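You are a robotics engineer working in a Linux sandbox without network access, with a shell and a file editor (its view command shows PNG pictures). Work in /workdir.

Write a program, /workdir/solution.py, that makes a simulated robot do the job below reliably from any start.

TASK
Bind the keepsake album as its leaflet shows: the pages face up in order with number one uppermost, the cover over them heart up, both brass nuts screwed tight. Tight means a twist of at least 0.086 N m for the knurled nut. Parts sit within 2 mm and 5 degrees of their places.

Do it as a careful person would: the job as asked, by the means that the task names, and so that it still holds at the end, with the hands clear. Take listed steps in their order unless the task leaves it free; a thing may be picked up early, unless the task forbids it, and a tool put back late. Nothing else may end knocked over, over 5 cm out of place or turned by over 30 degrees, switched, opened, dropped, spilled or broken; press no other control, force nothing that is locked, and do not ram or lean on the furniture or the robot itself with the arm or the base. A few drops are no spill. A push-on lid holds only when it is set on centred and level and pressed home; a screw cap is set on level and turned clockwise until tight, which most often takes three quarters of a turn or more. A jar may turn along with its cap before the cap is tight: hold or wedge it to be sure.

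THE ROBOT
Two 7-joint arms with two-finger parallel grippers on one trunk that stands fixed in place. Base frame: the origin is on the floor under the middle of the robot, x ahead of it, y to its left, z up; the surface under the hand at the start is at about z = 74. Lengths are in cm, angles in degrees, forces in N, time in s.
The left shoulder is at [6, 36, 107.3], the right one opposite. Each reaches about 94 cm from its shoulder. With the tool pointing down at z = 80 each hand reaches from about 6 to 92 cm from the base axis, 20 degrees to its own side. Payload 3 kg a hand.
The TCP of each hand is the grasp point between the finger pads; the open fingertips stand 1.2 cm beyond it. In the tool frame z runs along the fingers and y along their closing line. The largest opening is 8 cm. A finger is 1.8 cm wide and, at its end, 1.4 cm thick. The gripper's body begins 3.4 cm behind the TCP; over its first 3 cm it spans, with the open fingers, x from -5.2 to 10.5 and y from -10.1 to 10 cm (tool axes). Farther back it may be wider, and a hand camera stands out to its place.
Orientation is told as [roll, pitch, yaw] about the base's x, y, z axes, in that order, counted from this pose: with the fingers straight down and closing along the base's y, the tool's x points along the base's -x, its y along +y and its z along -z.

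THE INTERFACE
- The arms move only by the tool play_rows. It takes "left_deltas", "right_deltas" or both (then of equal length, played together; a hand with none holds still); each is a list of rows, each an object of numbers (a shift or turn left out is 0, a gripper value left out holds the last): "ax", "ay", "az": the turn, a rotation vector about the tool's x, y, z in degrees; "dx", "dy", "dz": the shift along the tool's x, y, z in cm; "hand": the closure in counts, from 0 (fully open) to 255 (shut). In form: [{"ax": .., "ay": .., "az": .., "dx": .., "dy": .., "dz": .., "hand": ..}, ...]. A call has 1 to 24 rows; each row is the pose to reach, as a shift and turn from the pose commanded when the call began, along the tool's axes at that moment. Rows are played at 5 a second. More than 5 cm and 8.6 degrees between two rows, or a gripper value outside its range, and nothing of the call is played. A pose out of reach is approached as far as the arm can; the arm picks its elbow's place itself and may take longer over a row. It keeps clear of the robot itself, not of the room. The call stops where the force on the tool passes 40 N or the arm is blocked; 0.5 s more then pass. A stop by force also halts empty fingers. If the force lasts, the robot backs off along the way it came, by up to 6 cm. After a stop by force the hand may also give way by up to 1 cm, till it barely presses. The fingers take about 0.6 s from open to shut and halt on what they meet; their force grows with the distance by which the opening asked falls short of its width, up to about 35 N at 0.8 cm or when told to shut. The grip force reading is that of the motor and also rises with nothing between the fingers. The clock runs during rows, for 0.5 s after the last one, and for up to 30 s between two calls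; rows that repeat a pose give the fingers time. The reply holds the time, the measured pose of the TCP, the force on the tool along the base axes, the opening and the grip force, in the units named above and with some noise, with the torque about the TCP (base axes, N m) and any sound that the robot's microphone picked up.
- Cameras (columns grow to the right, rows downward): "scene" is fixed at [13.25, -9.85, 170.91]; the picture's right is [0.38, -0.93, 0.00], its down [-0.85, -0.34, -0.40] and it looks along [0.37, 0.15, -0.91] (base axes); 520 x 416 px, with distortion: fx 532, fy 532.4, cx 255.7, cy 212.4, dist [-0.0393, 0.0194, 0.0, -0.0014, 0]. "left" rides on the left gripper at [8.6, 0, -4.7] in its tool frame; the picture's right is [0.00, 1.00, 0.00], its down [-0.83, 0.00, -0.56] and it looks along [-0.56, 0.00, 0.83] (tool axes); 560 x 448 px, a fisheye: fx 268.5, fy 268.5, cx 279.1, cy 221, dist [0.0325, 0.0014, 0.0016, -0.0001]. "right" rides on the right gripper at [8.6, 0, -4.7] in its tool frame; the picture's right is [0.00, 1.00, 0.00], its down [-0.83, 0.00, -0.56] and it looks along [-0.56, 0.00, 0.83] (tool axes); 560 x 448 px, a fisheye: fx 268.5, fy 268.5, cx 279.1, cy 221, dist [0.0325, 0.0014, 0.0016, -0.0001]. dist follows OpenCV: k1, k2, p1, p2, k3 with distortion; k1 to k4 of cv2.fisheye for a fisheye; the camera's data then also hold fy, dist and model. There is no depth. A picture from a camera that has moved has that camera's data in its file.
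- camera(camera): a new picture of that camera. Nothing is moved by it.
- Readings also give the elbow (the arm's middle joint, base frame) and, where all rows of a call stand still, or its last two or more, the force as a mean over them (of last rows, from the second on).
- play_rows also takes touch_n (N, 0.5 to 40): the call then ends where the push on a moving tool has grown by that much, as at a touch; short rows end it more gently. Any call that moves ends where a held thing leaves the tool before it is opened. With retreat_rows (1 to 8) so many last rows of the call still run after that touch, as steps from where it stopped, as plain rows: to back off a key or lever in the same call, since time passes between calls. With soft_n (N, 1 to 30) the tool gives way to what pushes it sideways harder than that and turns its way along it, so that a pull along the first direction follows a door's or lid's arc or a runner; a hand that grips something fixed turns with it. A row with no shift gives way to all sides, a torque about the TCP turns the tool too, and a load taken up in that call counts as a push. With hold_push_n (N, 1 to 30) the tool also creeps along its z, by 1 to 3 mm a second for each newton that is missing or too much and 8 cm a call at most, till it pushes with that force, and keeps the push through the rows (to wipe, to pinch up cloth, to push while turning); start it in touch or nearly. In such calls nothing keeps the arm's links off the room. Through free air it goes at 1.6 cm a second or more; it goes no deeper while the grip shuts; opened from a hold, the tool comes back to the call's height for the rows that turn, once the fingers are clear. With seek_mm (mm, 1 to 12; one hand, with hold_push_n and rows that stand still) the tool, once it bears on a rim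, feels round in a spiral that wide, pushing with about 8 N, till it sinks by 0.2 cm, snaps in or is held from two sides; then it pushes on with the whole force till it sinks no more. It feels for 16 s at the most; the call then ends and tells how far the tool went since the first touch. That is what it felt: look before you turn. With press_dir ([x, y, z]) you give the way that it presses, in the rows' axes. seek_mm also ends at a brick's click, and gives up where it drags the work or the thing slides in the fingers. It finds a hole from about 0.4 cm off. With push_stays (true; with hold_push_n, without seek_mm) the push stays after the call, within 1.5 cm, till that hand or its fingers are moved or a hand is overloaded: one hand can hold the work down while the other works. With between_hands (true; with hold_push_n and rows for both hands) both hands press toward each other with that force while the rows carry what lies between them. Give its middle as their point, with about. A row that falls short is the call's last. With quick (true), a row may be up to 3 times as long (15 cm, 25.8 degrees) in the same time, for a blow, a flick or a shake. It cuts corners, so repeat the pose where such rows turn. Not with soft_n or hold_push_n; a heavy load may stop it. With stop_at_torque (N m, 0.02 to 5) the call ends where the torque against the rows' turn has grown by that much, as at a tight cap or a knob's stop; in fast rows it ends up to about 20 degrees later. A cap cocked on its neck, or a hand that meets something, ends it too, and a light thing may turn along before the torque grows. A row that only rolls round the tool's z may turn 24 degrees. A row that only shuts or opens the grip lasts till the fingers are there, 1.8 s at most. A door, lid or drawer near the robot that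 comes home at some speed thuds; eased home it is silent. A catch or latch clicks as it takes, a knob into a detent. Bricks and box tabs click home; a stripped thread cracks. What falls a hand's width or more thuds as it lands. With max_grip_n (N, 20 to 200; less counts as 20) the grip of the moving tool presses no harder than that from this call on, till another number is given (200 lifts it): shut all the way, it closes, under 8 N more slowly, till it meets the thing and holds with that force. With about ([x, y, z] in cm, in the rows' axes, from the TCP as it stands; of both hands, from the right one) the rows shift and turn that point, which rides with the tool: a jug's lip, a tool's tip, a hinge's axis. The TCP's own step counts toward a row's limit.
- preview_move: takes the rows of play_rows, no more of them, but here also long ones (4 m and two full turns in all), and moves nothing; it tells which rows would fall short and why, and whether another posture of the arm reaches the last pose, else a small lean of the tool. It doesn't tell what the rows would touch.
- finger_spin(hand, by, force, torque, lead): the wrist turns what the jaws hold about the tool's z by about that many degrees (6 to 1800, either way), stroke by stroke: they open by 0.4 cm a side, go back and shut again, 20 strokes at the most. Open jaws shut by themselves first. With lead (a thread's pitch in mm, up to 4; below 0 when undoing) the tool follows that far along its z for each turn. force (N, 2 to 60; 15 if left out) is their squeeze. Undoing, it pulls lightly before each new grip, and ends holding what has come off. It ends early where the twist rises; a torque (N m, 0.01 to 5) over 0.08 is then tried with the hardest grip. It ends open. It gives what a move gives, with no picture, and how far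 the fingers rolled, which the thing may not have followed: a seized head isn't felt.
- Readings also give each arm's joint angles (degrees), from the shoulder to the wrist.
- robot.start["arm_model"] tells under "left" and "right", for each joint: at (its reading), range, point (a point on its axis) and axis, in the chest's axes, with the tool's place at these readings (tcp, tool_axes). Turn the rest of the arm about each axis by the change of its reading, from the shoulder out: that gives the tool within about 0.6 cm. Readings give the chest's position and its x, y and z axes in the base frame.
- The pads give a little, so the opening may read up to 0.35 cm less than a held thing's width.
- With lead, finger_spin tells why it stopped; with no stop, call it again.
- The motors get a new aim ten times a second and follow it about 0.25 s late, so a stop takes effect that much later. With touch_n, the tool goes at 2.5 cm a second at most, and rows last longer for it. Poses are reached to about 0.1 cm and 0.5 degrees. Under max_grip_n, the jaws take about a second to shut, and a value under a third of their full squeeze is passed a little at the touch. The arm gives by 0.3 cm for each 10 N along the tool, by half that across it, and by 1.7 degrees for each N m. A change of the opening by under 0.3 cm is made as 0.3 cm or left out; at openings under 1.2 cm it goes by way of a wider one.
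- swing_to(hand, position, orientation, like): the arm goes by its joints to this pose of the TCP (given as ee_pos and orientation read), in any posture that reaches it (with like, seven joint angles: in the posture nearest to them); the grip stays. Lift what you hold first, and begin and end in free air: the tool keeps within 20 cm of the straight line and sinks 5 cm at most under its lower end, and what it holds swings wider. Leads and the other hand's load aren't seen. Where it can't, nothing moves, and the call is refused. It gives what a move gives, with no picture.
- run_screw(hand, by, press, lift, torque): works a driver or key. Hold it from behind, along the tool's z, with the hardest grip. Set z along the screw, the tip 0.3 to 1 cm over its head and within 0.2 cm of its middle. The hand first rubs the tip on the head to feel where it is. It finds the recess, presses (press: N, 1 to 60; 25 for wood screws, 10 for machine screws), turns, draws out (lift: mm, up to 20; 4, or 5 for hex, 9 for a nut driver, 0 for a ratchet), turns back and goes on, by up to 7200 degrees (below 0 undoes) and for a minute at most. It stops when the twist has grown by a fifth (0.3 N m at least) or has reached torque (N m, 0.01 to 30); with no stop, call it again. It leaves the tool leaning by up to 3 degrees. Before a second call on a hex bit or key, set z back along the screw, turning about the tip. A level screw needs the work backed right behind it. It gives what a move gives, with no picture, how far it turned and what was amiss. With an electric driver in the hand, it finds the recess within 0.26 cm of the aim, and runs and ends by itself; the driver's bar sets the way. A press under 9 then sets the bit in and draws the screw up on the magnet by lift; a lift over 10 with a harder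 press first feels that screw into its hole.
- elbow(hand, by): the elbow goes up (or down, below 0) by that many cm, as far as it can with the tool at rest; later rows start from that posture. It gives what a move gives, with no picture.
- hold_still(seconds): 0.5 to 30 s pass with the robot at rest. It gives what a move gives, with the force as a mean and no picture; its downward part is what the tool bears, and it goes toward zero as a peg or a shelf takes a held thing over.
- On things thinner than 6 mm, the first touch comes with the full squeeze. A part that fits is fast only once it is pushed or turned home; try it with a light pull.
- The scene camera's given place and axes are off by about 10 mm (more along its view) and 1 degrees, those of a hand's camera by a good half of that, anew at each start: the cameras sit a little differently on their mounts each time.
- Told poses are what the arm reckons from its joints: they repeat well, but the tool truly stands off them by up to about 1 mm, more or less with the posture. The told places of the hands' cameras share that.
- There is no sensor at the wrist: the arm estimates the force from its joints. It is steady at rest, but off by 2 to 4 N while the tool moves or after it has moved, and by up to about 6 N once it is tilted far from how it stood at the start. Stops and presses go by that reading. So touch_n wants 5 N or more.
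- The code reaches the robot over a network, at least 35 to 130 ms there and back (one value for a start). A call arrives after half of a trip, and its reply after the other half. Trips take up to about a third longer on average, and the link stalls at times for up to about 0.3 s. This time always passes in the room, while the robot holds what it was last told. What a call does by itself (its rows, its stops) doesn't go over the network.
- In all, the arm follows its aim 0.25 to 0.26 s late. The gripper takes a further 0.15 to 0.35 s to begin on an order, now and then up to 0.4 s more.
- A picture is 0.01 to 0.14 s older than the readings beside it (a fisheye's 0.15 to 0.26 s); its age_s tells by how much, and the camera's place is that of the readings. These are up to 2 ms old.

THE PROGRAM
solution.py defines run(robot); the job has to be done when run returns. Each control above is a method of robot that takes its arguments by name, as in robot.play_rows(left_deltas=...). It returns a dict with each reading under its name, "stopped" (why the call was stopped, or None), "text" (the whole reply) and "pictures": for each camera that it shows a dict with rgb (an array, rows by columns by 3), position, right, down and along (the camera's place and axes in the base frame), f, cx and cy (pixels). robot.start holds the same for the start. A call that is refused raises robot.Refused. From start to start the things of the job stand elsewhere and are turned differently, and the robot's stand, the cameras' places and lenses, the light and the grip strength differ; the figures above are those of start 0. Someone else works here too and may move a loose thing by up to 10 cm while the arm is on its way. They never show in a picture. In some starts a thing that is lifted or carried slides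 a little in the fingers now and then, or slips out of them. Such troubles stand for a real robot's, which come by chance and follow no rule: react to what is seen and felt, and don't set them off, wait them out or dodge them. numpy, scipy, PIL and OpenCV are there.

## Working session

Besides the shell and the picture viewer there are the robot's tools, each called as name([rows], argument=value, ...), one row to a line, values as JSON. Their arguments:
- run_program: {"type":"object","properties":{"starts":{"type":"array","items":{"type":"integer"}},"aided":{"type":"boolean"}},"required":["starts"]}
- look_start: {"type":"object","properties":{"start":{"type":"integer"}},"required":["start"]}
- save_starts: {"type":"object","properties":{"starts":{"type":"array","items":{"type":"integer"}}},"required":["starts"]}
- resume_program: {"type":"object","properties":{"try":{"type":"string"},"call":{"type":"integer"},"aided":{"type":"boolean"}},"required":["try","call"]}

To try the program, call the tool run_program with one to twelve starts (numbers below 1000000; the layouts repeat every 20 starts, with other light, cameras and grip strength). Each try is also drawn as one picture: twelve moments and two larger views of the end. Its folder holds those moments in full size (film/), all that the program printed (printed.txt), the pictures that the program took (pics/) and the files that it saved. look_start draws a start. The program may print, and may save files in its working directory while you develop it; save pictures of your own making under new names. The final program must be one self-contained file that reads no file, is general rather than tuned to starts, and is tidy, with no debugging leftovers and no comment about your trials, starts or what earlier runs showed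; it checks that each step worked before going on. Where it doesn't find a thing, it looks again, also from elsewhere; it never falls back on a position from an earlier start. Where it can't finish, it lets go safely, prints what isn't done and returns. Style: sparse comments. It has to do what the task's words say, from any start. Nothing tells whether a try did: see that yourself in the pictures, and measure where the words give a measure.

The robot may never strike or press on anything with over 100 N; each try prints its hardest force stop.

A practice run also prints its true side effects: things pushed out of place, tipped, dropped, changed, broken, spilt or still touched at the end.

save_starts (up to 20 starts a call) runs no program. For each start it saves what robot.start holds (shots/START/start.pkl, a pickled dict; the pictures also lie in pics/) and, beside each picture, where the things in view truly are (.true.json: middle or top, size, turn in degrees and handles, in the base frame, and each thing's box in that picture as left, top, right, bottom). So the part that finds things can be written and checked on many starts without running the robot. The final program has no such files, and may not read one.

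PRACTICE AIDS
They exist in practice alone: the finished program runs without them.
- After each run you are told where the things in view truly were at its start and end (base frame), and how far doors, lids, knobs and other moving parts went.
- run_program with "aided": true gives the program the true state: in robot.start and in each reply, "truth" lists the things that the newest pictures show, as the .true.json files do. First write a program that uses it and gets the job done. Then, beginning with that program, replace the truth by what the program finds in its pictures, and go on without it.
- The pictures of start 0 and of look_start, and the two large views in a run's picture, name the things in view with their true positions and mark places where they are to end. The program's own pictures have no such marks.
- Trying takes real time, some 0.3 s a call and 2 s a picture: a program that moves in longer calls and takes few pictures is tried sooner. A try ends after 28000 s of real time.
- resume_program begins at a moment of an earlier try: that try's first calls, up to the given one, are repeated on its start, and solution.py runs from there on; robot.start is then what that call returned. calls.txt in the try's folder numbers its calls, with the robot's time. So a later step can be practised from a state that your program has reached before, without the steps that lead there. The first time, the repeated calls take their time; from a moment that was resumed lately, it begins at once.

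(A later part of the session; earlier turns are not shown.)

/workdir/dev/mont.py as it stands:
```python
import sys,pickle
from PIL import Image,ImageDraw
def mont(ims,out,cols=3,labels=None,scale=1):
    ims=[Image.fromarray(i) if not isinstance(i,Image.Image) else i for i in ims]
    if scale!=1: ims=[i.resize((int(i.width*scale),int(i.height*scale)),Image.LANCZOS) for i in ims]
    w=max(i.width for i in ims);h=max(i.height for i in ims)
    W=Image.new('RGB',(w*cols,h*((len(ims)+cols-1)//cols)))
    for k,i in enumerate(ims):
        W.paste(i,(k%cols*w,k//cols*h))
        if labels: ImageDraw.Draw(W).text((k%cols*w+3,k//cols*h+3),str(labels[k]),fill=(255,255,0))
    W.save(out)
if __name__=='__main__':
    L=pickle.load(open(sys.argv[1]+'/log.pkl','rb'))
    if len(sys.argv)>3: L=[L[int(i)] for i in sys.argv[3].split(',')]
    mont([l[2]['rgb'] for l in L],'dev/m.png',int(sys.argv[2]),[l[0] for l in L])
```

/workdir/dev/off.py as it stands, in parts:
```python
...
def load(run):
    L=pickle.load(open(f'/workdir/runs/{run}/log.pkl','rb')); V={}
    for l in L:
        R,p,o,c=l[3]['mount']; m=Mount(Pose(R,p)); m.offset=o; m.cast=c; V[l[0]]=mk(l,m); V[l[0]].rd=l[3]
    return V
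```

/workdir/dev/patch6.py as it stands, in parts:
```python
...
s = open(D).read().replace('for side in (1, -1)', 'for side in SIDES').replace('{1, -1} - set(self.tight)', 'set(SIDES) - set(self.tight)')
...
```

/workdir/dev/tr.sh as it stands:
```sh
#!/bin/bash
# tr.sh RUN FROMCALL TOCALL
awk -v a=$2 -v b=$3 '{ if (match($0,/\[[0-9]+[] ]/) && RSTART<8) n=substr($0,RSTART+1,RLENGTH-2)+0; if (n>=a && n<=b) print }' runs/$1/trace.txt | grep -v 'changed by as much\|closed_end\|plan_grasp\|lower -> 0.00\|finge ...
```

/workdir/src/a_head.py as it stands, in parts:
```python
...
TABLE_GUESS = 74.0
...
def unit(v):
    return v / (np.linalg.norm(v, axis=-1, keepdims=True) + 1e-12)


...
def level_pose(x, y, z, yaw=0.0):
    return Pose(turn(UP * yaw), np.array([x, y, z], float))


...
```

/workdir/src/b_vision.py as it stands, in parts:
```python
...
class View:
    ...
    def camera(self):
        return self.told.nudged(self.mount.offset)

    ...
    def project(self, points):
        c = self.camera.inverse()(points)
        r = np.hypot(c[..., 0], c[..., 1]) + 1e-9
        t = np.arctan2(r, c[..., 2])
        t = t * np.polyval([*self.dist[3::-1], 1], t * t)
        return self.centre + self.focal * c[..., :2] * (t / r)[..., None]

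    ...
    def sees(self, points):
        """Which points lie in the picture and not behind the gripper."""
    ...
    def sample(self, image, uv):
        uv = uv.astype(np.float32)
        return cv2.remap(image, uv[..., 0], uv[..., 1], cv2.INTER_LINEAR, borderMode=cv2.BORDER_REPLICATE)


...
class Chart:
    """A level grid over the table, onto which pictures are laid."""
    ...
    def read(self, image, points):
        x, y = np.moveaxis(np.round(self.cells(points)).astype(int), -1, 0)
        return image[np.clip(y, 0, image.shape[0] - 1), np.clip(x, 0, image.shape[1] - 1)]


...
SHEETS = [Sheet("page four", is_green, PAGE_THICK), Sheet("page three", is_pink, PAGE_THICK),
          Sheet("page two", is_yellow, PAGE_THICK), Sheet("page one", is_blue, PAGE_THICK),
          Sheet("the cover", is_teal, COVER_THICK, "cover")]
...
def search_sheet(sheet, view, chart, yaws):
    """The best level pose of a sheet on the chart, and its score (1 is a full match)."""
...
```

run_program(starts=[220,221,222,223,224,225,226,227,228,229,230,231], aided=true)

```text
start 220: the program ran to its end; ended at 1040 s after 695 calls; force stops 0; side effects: none; picture: runs/015_start220/film.png
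truly, at the start (base frame, cm): page four middle [62.7, -30.6, 76.1], turned -90.0 degrees; page three middle [52.7, 19.4, 76.1], turned -90.0 degrees; page two middle [62.7, 19.4, 76.1], turned -90.0 degrees; page one middle [52.7, -30.6, 76.1], turned -90.0 degrees; front cover middle [42.7, 19.4, 76.1], turned -90.0 degrees; knurled nut middle [35.0, -0.5, 75.5], turned -69.0 degrees; knurled nut middle [44.8, -3.4, 75.5], turned -28.0 degrees; back cover with posts middle [55.2, -5.6, 76.3], turned -90.0 degrees; keepsake album leaflet middle [82.7, -8.1, 87.3], turned -94.0 degrees; keepsake album project board middle [51.2, -5.6, 74.9], turned -90.0 degrees; cardboard base middle [71.0, 42.4, 74.5], turned 90.0 degrees
truly, at the end (base frame, cm): page four middle [55.2, -5.6, 75.6], turned -90.0 degrees; page three middle [55.2, -5.6, 75.9], turned -90.0 degrees; page one middle [55.3, -5.5, 76.6], turned -89.0 degrees; front cover middle [55.1, -5.6, 76.9], turned -91.0 degrees; knurled nut middle [57.4, 0.1, 79.1], turned -69.0 degrees; knurled nut middle [57.1, 0.3, 77.8], turned 65.0 degrees
Traceback (most recent call last):
  File "solution.py", line 1525, in _d
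    try: _do(s)
         ~~~^^^
  File "solution.py", line 1435, in do
    self.fasten()
    ~~~~~~~~~~~^^
  File "solution.py", line 1498, in g
    try: r = f(*a, **k)
             ~^^^^^^^^^
  File "solution.py", line 1426, in fasten
    raise Trouble("a nut could not be screwed on")
<run_path>.Trouble: a nut could not be screwed on
 CHAOS drop at [57.33 0.15 80.36] w 0.05
 CHAOS drop at [57.32 0.09 80.88] w 0.0
 raise Trouble("a nut could not be screwed on")
<run_path>.Trouble: a nut could not be screwed on
Stopped: a nut could not be screwed on. Not done: 1 of the nuts

start 221: the program ran to its end; ended at 750 s after 388 calls; force stops 0; side effects: none; picture: runs/015_start221/film.png
truly, at the start (base frame, cm): page four middle [57.7, -20.6, 76.1], turned -90.0 degrees; page three middle [47.7, 29.4, 76.1], turned -90.0 degrees; page two middle [57.7, 29.4, 76.1], turned -90.0 degrees; page one middle [47.7, -20.6, 76.1], turned -90.0 degrees; front cover middle [37.7, 29.4, 76.1], turned -90.0 degrees; knurled nut middle [52.3, -8.5, 75.5], turned -155.0 degrees; knurled nut middle [29.8, -11.3, 75.5], turned 12.0 degrees; back cover with posts middle [50.2, 4.4, 76.3], turned -90.0 degrees; keepsake album project board middle [46.2, 4.4, 74.9], turned -90.0 degrees; keepsake album leaflet middle [78.4, 3.2, 87.3], turned -97.0 degrees; cardboard base middle [72.7, 50.7, 74.5], turned 84.0 degrees
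truly, at the end (base frame, cm): page four middle [50.2, 4.3, 75.6], turned -90.0 degrees; page three middle [50.2, 4.4, 75.9], turned -90.0 degrees; page two middle [50.2, 4.4, 76.2], turned -90.0 degrees; page one middle [50.2, 4.4, 76.6], turned -90.0 degrees; front cover middle [50.2, 4.4, 76.9], turned -90.0 degrees; knurled nut middle [48.3, 10.2, 77.8], turned -56.0 degrees; knurled nut middle [52.1, 10.2, 77.8], turned -19.0 degrees
 CHAOS drop at [48.23 10.2 79.2 ] w 0.09
 CHAOS drop at [52.87 10.18 79.97] w 0.0
 CHAOS drop at [52.13 10.17 78.94] w 0.0

start 222: the program ran to its end; ended at 744 s after 397 calls; force stops 0; side effects: none; picture: runs/015_start222/film.png
truly, at the start (base frame, cm): page four middle [57.7, -20.6, 76.1], turned -90.0 degrees; page three middle [47.7, 29.4, 76.1], turned -90.0 degrees; page two middle [57.7, 29.4, 76.1], turned -90.0 degrees; page one middle [47.7, -20.6, 76.1], turned -90.0 degrees; front cover middle [37.7, 29.4, 76.1], turned -90.0 degrees; knurled nut middle [60.3, 4.6, 75.5], turned -167.0 degrees; knurled nut middle [44.0, 9.4, 75.5], turned 101.0 degrees; back cover with posts middle [50.2, 4.4, 76.3], turned -90.0 degrees; keepsake album project board middle [46.2, 4.4, 74.9], turned -90.0 degrees; cardboard base middle [55.9, 54.9, 74.5], turned 102.0 degrees; keepsake album leaflet middle [77.3, 10.7, 87.3], turned -91.0 degrees
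truly, at the end (base frame, cm): page four middle [50.2, 4.4, 75.6], turned -90.0 degrees; page three middle [50.2, 4.4, 75.9], turned -90.0 degrees; page two middle [50.2, 4.4, 76.2], turned -90.0 degrees; page one middle [50.2, 4.4, 76.6], turned -90.0 degrees; front cover middle [50.2, 4.4, 76.9], turned -90.0 degrees; knurled nut middle [48.3, 10.2, 77.8], turned -74.0 degrees; knurled nut middle [52.1, 10.2, 77.8], turned 179.0 degrees
 [122] STOP  4 (left hand): the held thing left the tool; the co
 [128 t161] > look_for [page two]
 CHAOS drop at [48.3 10.18 79.07] w 0.0
 [291] STOP  5 (left hand): the held thing left the tool; the co
 CHAOS drop at [51.17 9.43 80.12] w 0.0
 CHAOS drop at [51.2 9.37 80.12] w 0.0

start 223: the program ran to its end; ended at 813 s after 428 calls; force stops 0; side effects: none; picture: runs/015_start223/film.png
truly, at the start (base frame, cm): page four middle [62.7, -30.6, 76.1], turned -90.0 degrees; page three middle [52.7, 19.4, 76.1], turned -90.0 degrees; page two middle [62.7, 19.4, 76.1], turned -90.0 degrees; page one middle [52.7, -30.6, 76.1], turned -90.0 degrees; front cover middle [42.7, 19.4, 76.1], turned -90.0 degrees; knurled nut middle [41.3, -7.2, 75.5], turned -17.0 degrees; knurled nut middle [36.1, -36.0, 75.5], turned 135.0 degrees; cardboard base middle [73.6, 45.0, 74.5], turned 80.0 degrees; back cover with posts middle [55.2, -5.6, 76.3], turned -90.0 degrees; keepsake album project board middle [51.2, -5.6, 74.9], turned -90.0 degrees; keepsake album leaflet middle [82.2, -10.3, 87.3], turned -87.0 degrees
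truly, at the end (base frame, cm): page four middle [55.3, -5.6, 75.6], turned -90.0 degrees; page three middle [55.3, -5.6, 75.9], turned -90.0 degrees; page two middle [55.3, -5.6, 76.2], turned -90.0 degrees; page one middle [55.3, -5.6, 76.6], turned -90.0 degrees; front cover middle [55.3, -5.5, 76.9], turned -90.0 degrees; knurled nut middle [57.2, 0.3, 77.8], turned 83.0 degrees; knurled nut middle [53.4, 0.3, 77.8], turned -125.0 degrees
 CHAOS drop at [57.61 -0.73 80.92] w 0.0
 CHAOS drop at [58.2 -0.73 80.42] w 0.0
 CHAOS drop at [53.33 -9.86 80.8 ] w 0.0

start 224: the program ran to its end; ended at 747 s after 361 calls; force stops 0; side effects: none; picture: runs/015_start224/film.png
truly, at the start (base frame, cm): page four middle [57.7, -25.6, 76.1], turned -90.0 degrees; page three middle [47.7, 24.4, 76.1], turned -90.0 degrees; page two middle [57.7, 24.4, 76.1], turned -90.0 degrees; page one middle [47.7, -25.6, 76.1], turned -90.0 degrees; front cover middle [37.7, 24.4, 76.1], turned -90.0 degrees; knurled nut middle [35.0, -26.1, 75.5], turned 33.0 degrees; knurled nut middle [60.4, -15.3, 75.5], turned -40.0 degrees; back cover with posts middle [50.2, -0.6, 76.3], turned -90.0 degrees; keepsake album project board middle [46.2, -0.6, 74.9], turned -90.0 degrees; keepsake album leaflet middle [78.7, 3.7, 87.3], turned -92.0 degrees; cardboard base middle [69.3, 50.0, 74.5], turned 94.0 degrees
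truly, at the end (base frame, cm): page four middle [50.2, -0.6, 75.6], turned -90.0 degrees; page three middle [50.2, -0.6, 75.9], turned -90.0 degrees; page two middle [50.2, -0.6, 76.2], turned -90.0 degrees; page one middle [50.2, -0.6, 76.6], turned -90.0 degrees; front cover middle [50.2, -0.6, 76.9], turned -90.0 degrees; knurled nut middle [52.2, 5.2, 77.8], turned 128.0 degrees; knurled nut middle [48.4, 5.2, 77.8], turned 57.0 degrees
 [51] STOP  11 (right hand): the held thing left the tool; the c
 [141] STOP  13 (left hand): the held thing left the tool; the c
 CHAOS drop at [48.3 5.12 78.85] w 0.05
 CHAOS drop at [52.16 5.15 79.27] w 0.02

start 225: the program ran to its end; ended at 734 s after 396 calls; force stops 0; side effects: none; picture: runs/015_start225/film.png
truly, at the start (base frame, cm): page four middle [57.7, -30.6, 76.1], turned -90.0 degrees; page three middle [47.7, 19.4, 76.1], turned -90.0 degrees; page two middle [57.7, 19.4, 76.1], turned -90.0 degrees; page one middle [47.7, -30.6, 76.1], turned -90.0 degrees; front cover middle [37.7, 19.4, 76.1], turned -90.0 degrees; knurled nut middle [38.7, -12.6, 75.5], turned -30.0 degrees; knurled nut middle [30.8, -11.7, 75.5], turned -74.0 degrees; back cover with posts middle [50.2, -5.6, 76.3], turned -90.0 degrees; keepsake album project board middle [46.2, -5.6, 74.9], turned -90.0 degrees; keepsake album leaflet middle [75.7, 0.3, 87.3], turned -90.0 degrees; cardboard base middle [52.4, 42.8, 74.5], turned 103.0 degrees
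truly, at the end (base frame, cm): page four middle [50.2, -5.6, 75.6], turned -90.0 degrees; page three middle [50.2, -5.6, 75.9], turned -90.0 degrees; page two middle [50.2, -5.6, 76.2], turned -90.0 degrees; page one middle [50.2, -5.6, 76.6], turned -90.0 degrees; front cover middle [50.2, -5.6, 76.9], turned -90.0 degrees; knurled nut middle [48.3, 0.3, 77.8], turned 69.0 degrees; knurled nut middle [52.1, 0.2, 77.8], turned 20.0 degrees
 [63 t77] > look_for [page three]
 CHAOS drop at [48.27 0.17 79.41] w 0.0
 CHAOS drop at [52.04 0.08 79.9 ] w 0.0

start 226: the program ran to its end; ended at 784 s after 438 calls; force stops 0; side effects: none; picture: runs/015_start226/film.png
truly, at the start (base frame, cm): page four middle [57.7, -30.6, 76.1], turned -90.0 degrees; page three middle [47.7, 19.4, 76.1], turned -90.0 degrees; page two middle [57.7, 19.4, 76.1], turned -90.0 degrees; page one middle [47.7, -30.6, 76.1], turned -90.0 degrees; front cover middle [37.7, 19.4, 76.1], turned -90.0 degrees; knurled nut middle [37.8, -17.5, 75.5], turned 127.0 degrees; knurled nut middle [28.1, -25.0, 74.9], turned 89.0 degrees; keepsake album leaflet middle [75.8, -8.6, 87.3], turned -91.0 degrees; cardboard base middle [63.6, 43.9, 74.5], turned 102.0 degrees; back cover with posts middle [50.2, -5.6, 76.3], turned -90.0 degrees; keepsake album project board middle [46.2, -5.6, 74.9], turned -90.0 degrees
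truly, at the end (base frame, cm): page four middle [50.1, -5.6, 75.6], turned -90.0 degrees; page three middle [50.2, -5.6, 75.9], turned -90.0 degrees; page two middle [50.2, -5.6, 76.2], turned -90.0 degrees; page one middle [50.1, -5.6, 76.6], turned -90.0 degrees; front cover middle [50.1, -5.6, 76.9], turned -90.0 degrees; knurled nut middle [48.2, 0.2, 77.8], turned -134.0 degrees; knurled nut middle [52.0, 0.2, 77.8], turned 70.0 degrees
 [63 t75] > look_for [page three]
 [191] STOP  3 (left hand): the held thing left the tool; the co
 [230] STOP  5 (left hand): the held thing left the tool; the co
 CHAOS drop at [48.22 -6.33 80.47] w 0.0
 CHAOS drop at [51.54 -3.09 80.52] w 0.0
 CHAOS drop at [51.57 -3.11 80.12] w 0.0
 [377] STOP  4 (left hand): the held thing left the tool; the co

start 227: the program ran to its end; ended at 730 s after 365 calls; force stops 0; side effects: none; picture: runs/015_start227/film.png
truly, at the start (base frame, cm): page four middle [57.7, -30.6, 76.1], turned -90.0 degrees; page three middle [47.7, 19.4, 76.1], turned -90.0 degrees; page two middle [57.7, 19.4, 76.1], turned -90.0 degrees; page one middle [47.7, -30.6, 76.1], turned -90.0 degrees; front cover middle [37.7, 19.4, 76.1], turned -90.0 degrees; knurled nut middle [55.5, -10.9, 75.5], turned 77.0 degrees; knurled nut middle [29.5, -23.1, 75.5], turned 162.0 degrees; cardboard base middle [70.4, 44.5, 74.5], turned 105.0 degrees; back cover with posts middle [50.2, -5.6, 76.3], turned -90.0 degrees; keepsake album leaflet middle [77.2, -7.0, 87.3], turned -94.0 degrees; keepsake album project board middle [46.2, -5.6, 74.9], turned -90.0 degrees
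truly, at the end (base frame, cm): page four middle [50.2, -5.6, 75.6], turned -90.0 degrees; page three middle [50.2, -5.6, 75.9], turned -90.0 degrees; page two middle [50.1, -5.6, 76.2], turned -90.0 degrees; page one middle [50.2, -5.6, 76.6], turned -90.0 degrees; front cover middle [50.2, -5.6, 76.9], turned -90.0 degrees; knurled nut middle [52.1, 0.2, 77.8], turned 173.0 degrees; knurled nut middle [48.3, 0.2, 77.8], turned -102.0 degrees
 CHAOS drop at [49.43 -4.8 80.74] w 0.0
 CHAOS drop at [49.38 -4.85 79.31] w 0.0
 CHAOS drop at [48.33 0.27 79.39] w 0.0

start 228: the program ran to its end; ended at 829 s after 442 calls; force stops 0; side effects: none; picture: runs/015_start228/film.png
truly, at the start (base frame, cm): page four middle [57.7, -20.6, 76.1], turned -90.0 degrees; page three middle [47.7, 29.4, 76.1], turned -90.0 degrees; page two middle [57.7, 29.4, 76.1], turned -90.0 degrees; page one middle [47.7, -20.6, 76.1], turned -90.0 degrees; front cover middle [37.7, 29.4, 76.1], turned -90.0 degrees; knurled nut middle [42.5, -5.8, 75.5], turned 26.0 degrees; knurled nut middle [33.5, -1.8, 75.5], turned -172.0 degrees; back cover with posts middle [50.2, 4.4, 76.3], turned -90.0 degrees; keepsake album project board middle [46.2, 4.4, 74.9], turned -90.0 degrees; keepsake album leaflet middle [76.5, 1.8, 87.3], turned -86.0 degrees; cardboard base middle [66.0, 53.6, 74.5], turned 82.0 degrees
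truly, at the end (base frame, cm): page four middle [50.2, 4.4, 75.6], turned -91.0 degrees; page three middle [50.2, 4.5, 75.9], turned -91.0 degrees; page two middle [50.2, 4.4, 76.2], turned -90.0 degrees; page one middle [50.2, 4.4, 76.6], turned -90.0 degrees; front cover middle [50.2, 4.5, 76.9], turned -90.0 degrees; knurled nut middle [48.3, 10.3, 77.8], turned 172.0 degrees; knurled nut middle [52.1, 10.2, 77.8], turned -88.0 degrees
 CHAOS drop at [53.51 10.25 80.69] w 0.0
 CHAOS drop at [49.2 10.22 79.99] w 0.0
 CHAOS drop at [49.46 10.17 79.39] w 0.0

start 229: the program ran to its end; ended at 722 s after 350 calls; force stops 0; side effects: none; picture: runs/015_start229/film.png
truly, at the start (base frame, cm): page four middle [57.7, -20.6, 76.1], turned -90.0 degrees; page three middle [47.7, 29.4, 76.1], turned -90.0 degrees; page two middle [57.7, 29.4, 76.1], turned -90.0 degrees; page one middle [47.7, -20.6, 76.1], turned -90.0 degrees; front cover middle [37.7, 29.4, 76.1], turned -90.0 degrees; knurled nut middle [41.4, -26.7, 75.5], turned -171.0 degrees; knurled nut middle [50.8, -10.4, 75.5], turned -85.0 degrees; keepsake album leaflet middle [79.6, 2.1, 87.3], turned -102.0 degrees; cardboard base middle [65.5, 51.4, 74.5], turned 82.0 degrees; back cover with posts middle [50.2, 4.4, 76.3], turned -90.0 degrees; keepsake album project board middle [46.2, 4.4, 74.9], turned -90.0 degrees
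truly, at the end (base frame, cm): page four middle [50.1, 4.4, 75.6], turned -89.0 degrees; page three middle [50.2, 4.3, 75.9], turned -90.0 degrees; page two middle [50.2, 4.3, 76.2], turned -90.0 degrees; page one middle [50.1, 4.4, 76.6], turned -90.0 degrees; front cover middle [50.1, 4.3, 76.9], turned -90.0 degrees; knurled nut middle [52.0, 10.2, 77.8], turned -77.0 degrees; knurled nut middle [48.2, 10.2, 77.8], turned 11.0 degrees
 CHAOS drop at [52.64 -1.3 80.53] w 0.0
 CHAOS drop at [48.28 10.23 79.92] w 0.07
 CHAOS drop at [52.05 10.23 79.18] w 0.07

start 230: the program ran to its end; ended at 715 s after 359 calls; force stops 0; side effects: none; picture: runs/015_start230/film.png
truly, at the start (base frame, cm): page four middle [62.7, -25.6, 76.1], turned -90.0 degrees; page three middle [52.7, 24.4, 76.1], turned -90.0 degrees; page two middle [62.7, 24.4, 76.1], turned -90.0 degrees; page one middle [52.7, -25.6, 76.1], turned -90.0 degrees; front cover middle [42.7, 24.4, 76.1], turned -90.0 degrees; knurled nut middle [40.5, 3.2, 75.5], turned -115.0 degrees; knurled nut middle [38.5, -27.1, 75.5], turned -23.0 degrees; back cover with posts middle [55.2, -0.6, 76.3], turned -90.0 degrees; keepsake album leaflet middle [82.8, -9.5, 87.3], turned -87.0 degrees; keepsake album project board middle [51.2, -0.6, 74.9], turned -90.0 degrees
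truly, at the end (base frame, cm): page four middle [55.2, -0.5, 75.6], turned -90.0 degrees; page three middle [55.2, -0.5, 75.9], turned -90.0 degrees; page two middle [55.2, -0.5, 76.2], turned -90.0 degrees; page one middle [55.3, -0.5, 76.6], turned -90.0 degrees; front cover middle [55.2, -0.5, 76.9], turned -90.0 degrees; knurled nut middle [57.2, 5.2, 77.8], turned -23.0 degrees; knurled nut middle [53.4, 5.2, 77.8], turned 72.0 degrees
 CHAOS drop at [54.49 -2.85 80.71] w 0.0
 CHAOS drop at [54.51 -2.25 80.11] w 0.0
 CHAOS drop at [54.49 -2.36 79.31] w 0.0

start 231: the program ran to its end; ended at 867 s after 497 calls; force stops 0; side effects: none; picture: runs/015_start231/film.png
truly, at the start (base frame, cm): page four middle [62.7, -30.6, 76.1], turned -90.0 degrees; page three middle [52.7, 19.4, 76.1], turned -90.0 degrees; page two middle [62.7, 19.4, 76.1], turned -90.0 degrees; page one middle [52.7, -30.6, 76.1], turned -90.0 degrees; front cover middle [42.7, 19.4, 76.1], turned -90.0 degrees; knurled nut middle [30.9, 3.0, 74.6], turned 43.0 degrees; knurled nut middle [35.7, -5.3, 75.5], turned -157.0 degrees; back cover with posts middle [55.2, -5.6, 76.3], turned -90.0 degrees; keepsake album project board middle [51.2, -5.6, 74.9], turned -90.0 degrees; keepsake album leaflet middle [82.7, -12.2, 87.3], turned -86.0 degrees; cardboard base middle [70.8, 43.8, 74.5], turned 84.0 degrees
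truly, at the end (base frame, cm): page four middle [55.2, -5.6, 75.6], turned -90.0 degrees; page three middle [55.2, -5.6, 75.9], turned -90.0 degrees; page two middle [55.2, -5.6, 76.2], turned -90.0 degrees; page one middle [55.2, -5.6, 76.6], turned -89.0 degrees; front cover middle [55.2, -5.6, 76.9], turned -89.0 degrees; knurled nut middle [57.1, 0.2, 77.8], turned 157.0 degrees; knurled nut middle [53.3, 0.2, 77.8], turned -67.0 degrees
 CHAOS drop at [53.42 0.16 79.08] w 0.0
```

```bash
cd /workdir && grep -n "" runs/015_start220/trace.txt | sed -n '/> fasten/,$p' | grep -v 'changed by as much\|closed_end\|plan_grasp\|lower -> 0.00\|fingers rolled' | sed 's/  */ /g; s/d nut/N/g' | cut -c1-140 | head -60; dev/tr.sh 015_start225 50 80;  dev/tr.sh 015_start226 50 80; dev/tr.sh 015_start222 115 150
```

```text
101:[187 t240] > fasten []
102: [192] next_spot -> [44.84 -3.37 75.66] 
103: [192 t247] > pick_nut [left [44.84 -3.37 75.66]]
104: [200] measure_nut -> <[44.77 -3.41 75.59] r[-0. -0. -0.]> 
107: [203] measure_nut -> <[44.78 -3.39 75.57] r[-0. -0. -0.]> 
111: [207] pick_nut -> <[ 0.04 -0. 0.77] rf[ 0.1 0. 180. ]> N[35.0, -0.5, 75.5] y-69.0 t0 N[44.8, -3.4, 75.6] y-28.0 t0
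112: [207 t265] > start_nut [left <[ 0.04 -0. 0.77] rf[ 0.1 0. 180. ]> 1]
113: CHAOS drop at [57.33 0.15 80.36] w 0.05
114: fit measure_posts Fit(<[55.19 -5.64 75.37] r[-0. 0. 89.8]> 0.80)
115: [218] measure_posts -> True 
116: [218] start_nut -> False N[35.0, -0.5, 75.5] y-69.0 t0 N[57.1, 0.2, 78.3] y-28.0 t0
117: [218 t278] > stage_nut [left <[ 0.04 -0. 0.77] rf[ 0.1 0. 180. ]>]
118: [219] put_back -> None 
119: [220] stage_nut -> False N[35.0, -0.5, 75.5] y-69.0 t0 N[57.1, 0.2, 78.3] y-28.0 t0
120:The fingers have lost a nut; looking for it.
121: [224] next_spot -> [57.38 0.29 77.84] 
122: fit nut_gap Fit(<[57.09 0.16 78.32] r[-0.4 -0.3 0. ]> 0.82)
123: fit nut_gap Fit(<[57.09 0.16 78.32] r[-0.4 -0.2 0. ]> 0.82)
124: [232] nut_gap -> 0.53 N[35.0, -0.5, 75.5] y-69.0 t0 N[57.1, 0.2, 78.3] y-28.0 t0
125: [232 t293] > straddle [left -1 0.53]
127: [235] straddle -> None N[35.0, -0.5, 75.5] y-69.0 t0 N[57.1, 0.2, 78.3] y-28.0 t0
128: [235 t298] > screw [left -1]
129: [235 t298] > spin [left 1080 0.12]
131: [236] spin -> False N[35.0, -0.5, 75.5] y-69.0 t0 N[57.1, 0.3, 78.0] y-30.0 t0
132: [236 t361] > spin [left 1080 0.12]
134: [237] spin -> False N[35.0, -0.5, 75.5] y-69.0 t0 N[57.0, 0.2, 77.8] y67.0 t0
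135: [237 t422] > spin [left 1080 0.12]
136: [238] STOP finger_spin the twist at the wrist rose to the torque asked for
138: [238] spin -> True N[35.0, -0.5, 75.5] y-69.0 t0 N[57.1, 0.2, 77.8] y66.0 t0
139: [238 t466] > spin [left 40 0.16]
141: [239] spin -> False N[35.0, -0.5, 75.5] y-69.0 t0 N[57.1, 0.3, 77.8] y65.0 t0
142: fit nut_gap Fit(<[57.07 0.28 77.8 ] r[ 0.2 0.1 -0. ]> 0.86)
143: fit nut_gap Fit(<[57.07 0.28 77.81] r[ 0.1 0.3 -0. ]> 0.86)
144: [249] nut_gap -> 0.01 N[35.0, -0.5, 75.5] y-69.0 t0 N[57.1, 0.3, 77.8] y65.0 t0
145: [249] screw -> True N[35.0, -0.5, 75.5] y-69.0 t0 N[57.1, 0.3, 77.8] y65.0 t0
146:[249] fasten -> None N[35.0, -0.5, 75.5] y-69.0 t0 N[57.1, 0.3, 77.8] y65.0 t0
147:[249 t486] > fasten []
148: [253] next_spot -> [34.93 -0.47 75.66] 
149: [253 t490] > pick_nut [left [34.93 -0.47 75.66]]
150: [261] measure_nut -> <[34.9 -0.52 75.63] r[ 0. -0. -0.]> 
153: [264] measure_nut -> <[34.92 -0.5 75.62] r[-0. -0. -0.]> 
157: [268] pick_nut -> <[-0.01 -0. 0.75] rf[ 0.2 -0. -180. ]> N[35.0, -0.5, 75.6] y-69.0 t0 N[57.1, 0.3, 77.8] y65.0 t0
158: [268 t509] > start_nut [left <[-0.01 -0. 0.75] rf[ 0.2 -0. -180. ]> 1]
159: CHAOS drop at [57.32 0.09 80.88] w 0.0
160: [274] start_nut -> False N[57.4, 0.1, 79.1] y-69.0 t0 N[57.1, 0.3, 77.8] y65.0 t0
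161: [274 t519] > stage_nut [left <[-0.01 -0. 0.75] rf[ 0.2 -0. -180. ]>]
162: [275] put_back -> None 
163: [276] stage_nut -> False N[57.4, 0.1, 79.1] y-69.0 t0 N[57.1, 0.3, 77.8] y65.0 t0
164:The fingers have lost a nut; looking for it.
165: [284] next_spot -> [61.78 1.38 75.66] 
166: [284 t529] > pick_nut [left [61.78 1.38 75.66]]
167: [292] measure_nut -> None 
168: [292] pick_nut -> None N[57.4, 0.1, 79.1] y-69.0 t0 N[57.1, 0.3, 77.8] y65.0 t0
169: [314] next_spot -> [59.92 0.91 75.66] 
170: [314 t566] > pick_nut [left [59.92 0.91 75.66]]
171: [322] measure_nut -> None 
172: [322] pick_nut -> None N[57.4, 0.1, 79.1] y-69.0 t0 N[57.1, 0.3, 77.8] y65.0 t0
173: [354] next_spot -> [61.03 -2.87 75.66] 
174: [354 t616] > pick_nut [left [61.03 -2.87 75.66]]
175: [362] measure_nut -> None 
 [54] held_sheet -> <[-0.03 -0.02 0.58] rf[-1.3 0.2 0. ]> four[50.2, -8.2, 78.8] y-90.0 t1
 fit measure_posts Fit(<[50.21 -5.64 75.38] r[ 0. 0. 90.2]> 0.63)
 fit measure_posts Fit(<[50.26 -5.12 76.03] r[ 0. -0. 90.5]> 0.41)
 fit measure_posts Fit(<[50.29 -6.13 75.47] r[ 0. 0. 89.4]> 0.27)
 fit measure_posts Fit(<[49.79 -5.66 75.32] r[ 0. 0. 90.]> 0.27)
 fit measure_posts Fit(<[50.38 -5.63 74.9 ] r[-0. 0. 90.7]> 0.61)
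 [54] measure_posts -> True 
 fit held_sheet Fit(<[50.18 -5.67 77.51] r[ 0. -0. 90.3]> 0.94)
 [58] held_sheet -> <[-0.03 -0.01 0.58] rf[-1.3 0.2 0. ]> four[50.2, -5.6, 77.3] y-90.0 t0
 [60] thread_sheet -> True four[50.2, -5.6, 75.6] y-90.0 t0
 fit bind Fit(<[50.2 -5.62 75.73] r[ 0.5 0.1 90.3]> 0.91)
 [63] is_seated -> True four[50.2, -5.6, 75.6] y-90.0 t0
[63] bind -> None four[50.2, -5.6, 75.6] y-90.0 t0
[63 t77] > bind [page three]
 [63 t77] > look_for [page three]
 [73] look_for -> None three[47.7, 19.4, 76.1] y-90.0 t0
 [73 t90] > calibrate [left]
 [54] held_sheet -> <[0.05 0.02 0.54] rf[-1.7 -0. -0. ]> four[50.1, -8.2, 78.8] y-90.0 t2
 fit measure_posts Fit(<[50.24 -5.55 75.35] r[ 0. 0. 90.]> 0.83)
 [54] measure_posts -> True 
 fit held_sheet Fit(<[50.2 -5.59 77.42] r[ 0.1 -0.3 90. ]> 0.95)
 [58] held_sheet -> <[0.06 0.01 0.54] rf[-1.8 -0. -0. ]> four[50.2, -5.6, 77.3] y-90.0 t0
 [60] thread_sheet -> True four[50.2, -5.6, 75.6] y-90.0 t0
 fit bind Fit(<[50.23 -5.57 75.72] r[-0.1 -0.3 90. ]> 0.95)
 [63] is_seated -> True four[50.2, -5.6, 75.6] y-90.0 t0
[63] bind -> None four[50.2, -5.6, 75.6] y-90.0 t0
[63 t75] > bind [page three]
 [63 t75] > look_for [page three]
 [73] look_for -> None three[47.7, 19.4, 76.1] y-90.0 t0
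 [73 t87] > calibrate [left]
 [118] locate_sheet -> V e two[57.7, 29.4, 76.1] y-90.0 t0
 [118] is_seated -> False e two[57.7, 29.4, 76.1] y-90.0 t0
 [121] pick_sheet -> <[ 0.02 -0. 0.63] rf[0. 0. 0.]> e two[57.7, 29.4, 76.1] y-90.0 t0
 [122] STOP play_rows stopped in row 4 (left hand): the held thing left the tool; the commanded pose is now the measured one
 [124] thread_sheet -> False e two[57.7, 29.4, 76.1] y-90.0 t0
The fingers have lost page two; looking for it.
 [128] locate_sheet -> None e two[57.7, 29.4, 76.1] y-90.0 t0
 [128 t161] > look_for [page two]
 [132] look_for -> None e two[57.7, 29.4, 76.1] y-90.0 t0
 [139] locate_sheet -> V e two[57.7, 29.4, 76.1] y-90.0 t0
 [139] is_seated -> False e two[57.7, 29.4, 76.1] y-90.0 t0
 [142] pick_sheet -> <[-0.01 -0. 0.64] rf[0. 0. 0.]> e two[57.7, 29.4, 76.1] y-90.0 t0
 fit held_sheet Fit(<[50.13 1.76 78.85] r[ 0.2 0.1 89.4]> 0.90)
 [147] held_sheet -> <[ 0.08 -0.04 0.63] rf[0.4 0.1 0.1]> e two[50.2, 1.8, 78.7] y-90.0 t0
 fit measure_posts Fit(<[50.21 4.3 75.27] r[-0. 0. 89.5]> 0.72)
 [147] measure_posts -> True 
 fit held_sheet Fit(<[50.23 4.24 77.52] r[ 1.5 -1.7 89.6]> 0.89)
```

```bash
cd /workdir && sed -n 118,130p runs/015_start222/calls.txt | cut -c1-200; cat > solution.py <<'E'
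def run(robot):
    print(robot.start['left_width'], robot.start['left_grip_force'], robot.start['left_ee_pos'], robot.start['stopped'])
    for k in range(3):
        r = robot.play_rows(left_deltas=[{'dz': -0.1}] * 2)
        print(r['t'], r['left_width'], r['left_grip_force'], r['stopped'])
    for k in range(2):
        r = robot.play_rows(left_deltas=[{'dy': 0.5}] * 6)
        print(r['t'], r['left_width'], r['left_grip_force'], r['stopped'])
E
cat > dev/t_sv.py <<'E'
exec(open('dev/off.py').read())
ims=[]
for r in ('015_start225','015_start226'):
    V=load(r); ks=sorted(V)[:2]
    for k in ks:
        v=V[k]; chart = Chart((50, 0), np.array([27, 52]), TABLE_GUESS + 2, 3)
        print(r,k,[(s.name[-5:],round(float(x[0]),2),x[1].p[:2].round()) for s in SHEETS for x in [search_sheet(s,v,chart,range(0,360,10))]])
        ims.append(np.uint8(v.rgb))
mont(ims,'dev/o.png',2)
E
python dev/t_sv.py
```

```text
118 145.7 s camera
119 147.0 s play_rows
120 149.4 s play_rows
121 151.3 s play_rows
122 152.7 s play_rows
123 155.9 s play_rows
124 156.8 s play_rows
125 158.4 s play_rows
126 159.6 s play_rows
127 160.7 s hold_still
128 160.7 s camera
129 162.1 s play_rows
130 165.0 s swing_to
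015_start225 4 [(' four', 0.28, array([65.,  5.])), ('three', 0.28, array([65.,  5.])), ('e two', 0.78, array([58., 20.])), ('e one', 0.28, array([65.,  5.])), ('cover', 0.81, array([38., 20.]))]
015_start225 8 [(' four', 0.85, array([ 59., -31.])), ('three', 0.29, array([49.,  8.])), ('e two', 0.44, array([59.,  9.])), ('e one', 0.88, array([ 49., -30.])), ('cover', 0.46, array([51., -6.]))]
015_start226 4 [(' four', 0.28, array([66.,  4.])), ('three', 0.28, array([66.,  4.])), ('e two', 0.92, array([57., 19.])), ('e one', 0.28, array([66.,  4.])), ('cover', 0.76, array([37., 19.]))]
015_start226 8 [(' four', 0.9, array([ 58., -31.])), ('three', 0.27, array([66., -4.])), ('e two', 0.45, array([57.,  8.])), ('e one', 0.9, array([ 48., -31.])), ('cover', 0.42, array([50., -6.]))]
```

resume_program(try="015_start222", call=122, aided=true)

```text
start 222: the program ran to its end; ended at 159 s after 5 calls; force stops 0; side effects: none; picture: runs/016_start222/film.png
truly, at the start (base frame, cm): page four middle [57.7, -20.6, 76.1], turned -90.0 degrees; page three middle [47.7, 29.4, 76.1], turned -90.0 degrees; page two middle [57.7, 29.4, 76.1], turned -90.0 degrees; page one middle [47.7, -20.6, 76.1], turned -90.0 degrees; front cover middle [37.7, 29.4, 76.1], turned -90.0 degrees; knurled nut middle [60.3, 4.6, 75.5], turned -167.0 degrees; knurled nut middle [44.0, 9.4, 75.5], turned 101.0 degrees; back cover with posts middle [50.2, 4.4, 76.3], turned -90.0 degrees; keepsake album project board middle [46.2, 4.4, 74.9], turned -90.0 degrees; cardboard base middle [55.9, 54.9, 74.5], turned 102.0 degrees; keepsake album leaflet middle [77.3, 10.7, 87.3], turned -91.0 degrees
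truly, at the end (base frame, cm): page four middle [50.2, 4.4, 75.6], turned -90.0 degrees; page three middle [50.3, 4.3, 75.9], turned -90.0 degrees; page two middle [57.7, 29.4, 76.1], turned -90.0 degrees; page one middle [47.7, -20.6, 76.1], turned -90.0 degrees; front cover middle [37.7, 29.4, 76.1], turned -90.0 degrees; knurled nut middle [60.3, 4.6, 75.5], turned -167.0 degrees; knurled nut middle [44.0, 9.4, 75.5], turned 101.0 degrees; keepsake album leaflet middle [77.3, 10.7, 87.3], turned -91.0 degrees; cardboard base middle [55.9, 54.9, 74.5], turned 102.0 degrees; back cover with posts middle [50.2, 4.4, 76.3], turned -90.0 degrees; keepsake album project board middle [46.2, 4.4, 74.9], turned -90.0 degrees
4.32 0.2 [57.63, 29.29, 80.13] stopped in row 4 (left hand): the held thing left the tool; the commanded pose is now the measured one
153.7 1.33 0.0 None
154.6 0.0 25.2 None
155.6 0.0 25.2 None
157.4 0.0 25.1 None
159.1 0.0 25.4 None
```

View /workdir/dev/o.png

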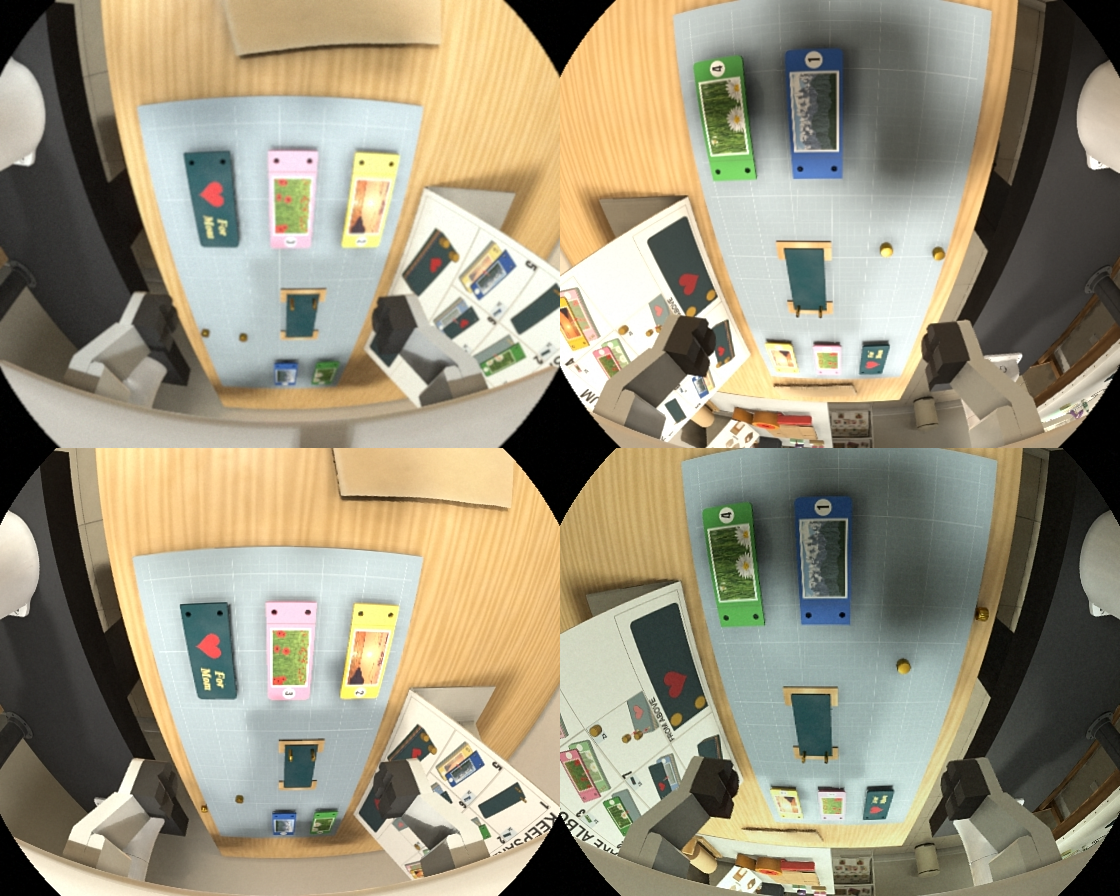

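```bash
cd /workdir && cat > dev/t_col.py <<'E'
exec(open('dev/off.py').read())
import os
from multiprocessing import Pool
NAMES={'page four':0,'page three':1,'page two':2,'page one':3,'front cover':4}
pts=np.array([[x,y,0] for x in (4.4,4.8,5.2,6.5) for y in (-1,-.5,0,.5,1)]+[[x,y,0] for x in (-6.5,-6,-5.5) for y in (-2.2,-1.7,1.7,2.2)])
def one(r):
    V=load(r); out=[]
    for k,v in V.items():
        if k<10: 
            pass
        for t in v.rd.get('truth',[]):
            if t['name'] in NAMES and t['tilt']<3 and abs(t['centre'][2]-76.1)<0.15 and abs(t['centre'][1])>15:
                P=level_pose(*t['centre'][:2],76.25,t['yaw']+180)
                q=P(pts)
                if not v.sees(q).all() or np.linalg.norm(v.camera.p-P.p)>36 or unit(v.camera.p-P.p)[2]<0.6: continue
                uv=v.project(q)[None]
                c=np.median(v.sample(v.colour,uv)[0],0); rgb=np.median(v.sample(v.rgb,uv)[0],0)
                out.append((r,k,NAMES[t['name']],c,rgb,v.mount.cast.copy(),np.linalg.norm(v.camera.p-P.p)))
    return out
if __name__=='__main__':
    R=[os.path.dirname(x)[5:] for x in sorted(glob.glob('runs/0*/log.pkl')) if int(x[5:8]) in (9,12,14,15)]
    with Pool(2) as P: O=sum(P.map(one,R),[])
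    pickle.dump(O,open('dev/col.pkl','wb'))
E
python dev/t_col.py; cat > dev/t_col2.py <<'E'
exec(open('dev/off.py').read())
O=[o for o in pickle.load(open('dev/col.pkl','rb')) if np.abs(o[5]).max()>0]
for i,s in enumerate(SHEETS):
    A=[o for o in O if o[2]==i]; m=np.array([s.matches(o[3]) for o in A]); c=np.array([o[3] for o in A])
    print(s.name,len(A),'match pct',np.percentile(m,[0,1,5,10,50]),'c0',np.percentile(c[:,0],[0,1,5,50,95,100]),'c1',np.percentile(c[:,1],[0,1,5,50,95,100]))
    for j in np.argsort(m)[:7]:
        if m[j]<0.8: print('    ',A[j][0],A[j][1],'%.2f'%m[j],A[j][3],A[j][4],A[j][5],round(A[j][6]))
E
python dev/t_col2.py
```

```text
page four 322 match pct [0.07 1.   1.   1.   1.  ] c0 [-0.55 -0.54 -0.52 -0.47 -0.4  -0.16] c1 [-0.78 -0.77 -0.76 -0.69 -0.57 -0.38]
     014_start218 12 0.07 [-0.16 -0.54] [ 84.87 127.1   71.16] [-0.04  0.  ] 17
     015_start231 21 0.11 [-0.17 -0.38] [40.08 72.81 34.6 ] [-0.1   0.01] 19
     009_start7 27 0.12 [-0.17 -0.58] [ 99.22 173.05  87.63] [-0.07  0.01] 19
page three 387 match pct [0.26 0.66 1.   1.   1.  ] c0 [0.17 0.24 0.33 0.52 0.57 0.58] c1 [0.03 0.06 0.08 0.1  0.12 0.14]
     014_start212 103 0.26 [0.17 0.04] [254.44 215.11 247.41] [-0.1   0.04] 17
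     012_start6 69 0.28 [0.17 0.1 ] [255.   182.42 182.8 ] [ 0.13 -0.09] 34
     012_start4 77 0.36 [0.19 0.09] [254.66 189.56 205.43] [-0.03 -0.02] 17
     009_start4 65 0.43 [0.2  0.09] [254.62 186.88 202.74] [-0.03 -0.02] 17
     015_start226 69 0.70 [0.25 0.08] [250.78 210.86 229.12] [-0.06 -0.  ] 34
     015_start225 69 0.71 [0.25 0.09] [236.65 201.65 221.77] [-0.07  0.  ] 34
     015_start231 77 0.78 [0.26 0.07] [188.1  137.69 155.84] [-0.13  0.01] 17
page two 312 match pct [0.   0.89 1.   1.   1.  ] c0 [-0.03  0.03  0.06  0.23  0.26  0.3 ] c1 [-1.31 -1.28 -1.26 -1.14 -0.65 -0.3 ]
     009_start16 83 0.00 [ 0.11 -0.3 ] [224.23 215.18 169.05] [-0.1   0.04] 19
     009_start11 80 0.52 [ 0.2  -0.52] [217.24 180.04  75.85] [-0.06 -0.04] 22
     009_start4 71 0.52 [ 0.03 -0.38] [254.45 254.67 167.88] [-0.03 -0.02] 19
page one 448 match pct [0.   0.77 1.   1.   1.  ] c0 [-0.41 -0.4  -0.38 -0.32 -0.25 -0.02] c1 [0.09 0.29 0.38 0.42 0.46 0.48]
     014_start200 30 0.00 [-0.02  0.09] [ 86.61 122.3  160.29] [-0.05 -0.01] 12
     009_start7 15 0.11 [-0.1   0.17] [ 58.66  91.52 149.13] [-0.07  0.01] 17
     009_start12 30 0.21 [-0.09  0.2 ] [63.1  91.   98.56] [-0.06  0.03] 13
     014_start218 12 0.44 [-0.12  0.23] [43.67 58.81 79.64] [-0.04  0.  ] 15
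     014_start218 27 0.65 [-0.16  0.27] [107.96 135.85 190.87] [-0.04  0.  ] 16
the cover 273 match pct [0.3 1.  1.  1.  1. ] c0 [-0.39 -0.38 -0.36 -0.33 -0.3  -0.14] c1 [-0.    0.01  0.01  0.03  0.04  0.05]
     015_start231 77 0.30 [-0.14  0.02] [ 99.65 128.02 132.34] [-0.13  0.01] 19
```

```bash
cd /workdir && cat dev/t_gain.py; cat dev/t_survey.py
```

```text
exec(open('dev/off.py').read())
import sys
from multiprocessing import Pool
NAME={'the cover':'front cover','the back cover':'back cover'}
def regain(l,g,m):
    p=dict(l[2]); p['rgb']=np.clip(np.float32(p['rgb'])*g,0,255); return View(p,m,l[3][l[1]+'_width'])
def one(a):
    r,g=a; g=np.array(g)
    L=pickle.load(open(f'/workdir/runs/{r}/log.pkl','rb'))
    T={}
    for l in L[:2]: T.update({t['name']:t for t in l[3]['truth']})
    S=[]; cast={}
    for l in L[:2]:
        R,p,o,c=l[3]['mount']; m=Mount(Pose(R,p)); v=regain(l,g,m); learn_cast(v, Chart((50, 0), np.array([25, 50]), 74.9, 3)); S.append(v); cast[l[1]]=m.cast
    line='%s %s '%(r[9:],g)
    for s in [*SHEETS,BACK]:
        t=[t for n,t in T.items() if NAME.get(s.name,s.name) in n][0]
        res=[]
        for v in S:
            score,pose=search_sheet(s,v,Chart((50, 0), np.array([27, 52]), TABLE_GUESS + 2, 3),(90,270)); score-=0.005*np.linalg.norm((pose.p-v.camera.p)[:2])
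            res.append((score,np.linalg.norm(pose.p[:2]-t['centre'][:2])>2 or (s is not BACK and abs(wrap(heading(pose.R[:,0])-90))>20)))
        b=max(res); line+=' | %s %.2f%s'%(s.name[-4:],b[0],'X' if b[1] else ' ')
        if s is BACK: continue
        sh=[];er=[]
        for l in L[2:]:
            R,p,o,c=l[3]['mount']
            tt=[x for x in l[3]['truth'] if x['name']==t['name']]
            if not tt or not o.any(): continue
            tt=tt[0]; P=level_pose(*tt['centre'][:2],tt['centre'][2]+s.thick/2,90)
            d=(told_pose(l[2])@Pose(R,p).inverse()).p-P.p
            if abs(d[0])>1 or abs(d[1]+2)>3 or d[2]>10 or tt['tilt']>1: continue
            if any(0<x['centre'][2]-tt['centre'][2] and np.hypot(*np.subtract(x['centre'],tt['centre'])[:2])<4 for x in l[3]['truth'] if 'page' in x['name'] or 'front' in x['name']): continue
            m=Mount(Pose(R,p)); m.offset=o; m.cast=cast[l[1]]
            f=fit(s,P.nudged([.2,-.2,.1,0,0,1]),[regain(l,g,m)],(1,1,1,3,3,5),(10,8,5,3,2))
            sh.append(f.share); er.append(np.linalg.norm((f.pose.p-P.p)[:2]))
        if sh: line+=' %.2f e%.2f'%(min(sh),max(er))
    return line
if __name__=='__main__':
    J=[('009_start14',g) for g in ([1,1,1],[1.15]*3,[1.25,1.1,1],[1,1.1,1.2])]+[('009_start6',g) for g in ([1,1,1],[1.15]*3,[1.3]*3)]+[('009_start2',g) for g in ([1,1,1],[1.2]*3,[1.35,1.15,1],[.55]*3)]+[('009_start11',g) for g in ([1,1,1],[.7]*3)]
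    with Pool(2) as P:
        for l in P.map(one,J): print(l)
exec(open('dev/off.py').read())
import sys
for r in sys.argv[1:]:
    V=load(r); ks=sorted(V)[:2]
    T={}
    for k in ks: T.update({t['name']:t for t in V[k].rd['truth']})
    line=r
    for k in ks:
        v=V[k]; v.mount.offset=np.zeros(6); learn_cast(v, Chart((50, 0), np.array([25, 50]), 74.9, 3))
    for s in [*SHEETS,BACK]:
        t=[t for n,t in T.items() if {'the cover':'front cover','the back cover':'back cover'}.get(s.name,s.name) in n][0]
        res=[]
        for k in ks:
            chart = Chart((50, 0), np.array([27, 52]), TABLE_GUESS + 2, 3)
            score,pose=search_sheet(s,V[k],chart,range(0,360,10)); score-=0.005*np.linalg.norm((pose.p-V[k].camera.p)[:2])
            res.append((score,np.linalg.norm(pose.p[:2]-t['centre'][:2]),wrap(heading(pose.R[:,0])-90)))
        b=max(res); line+=' | %s %.2f d%.1f a%d'%(s.name[-4:],*b)
    print(line)
```

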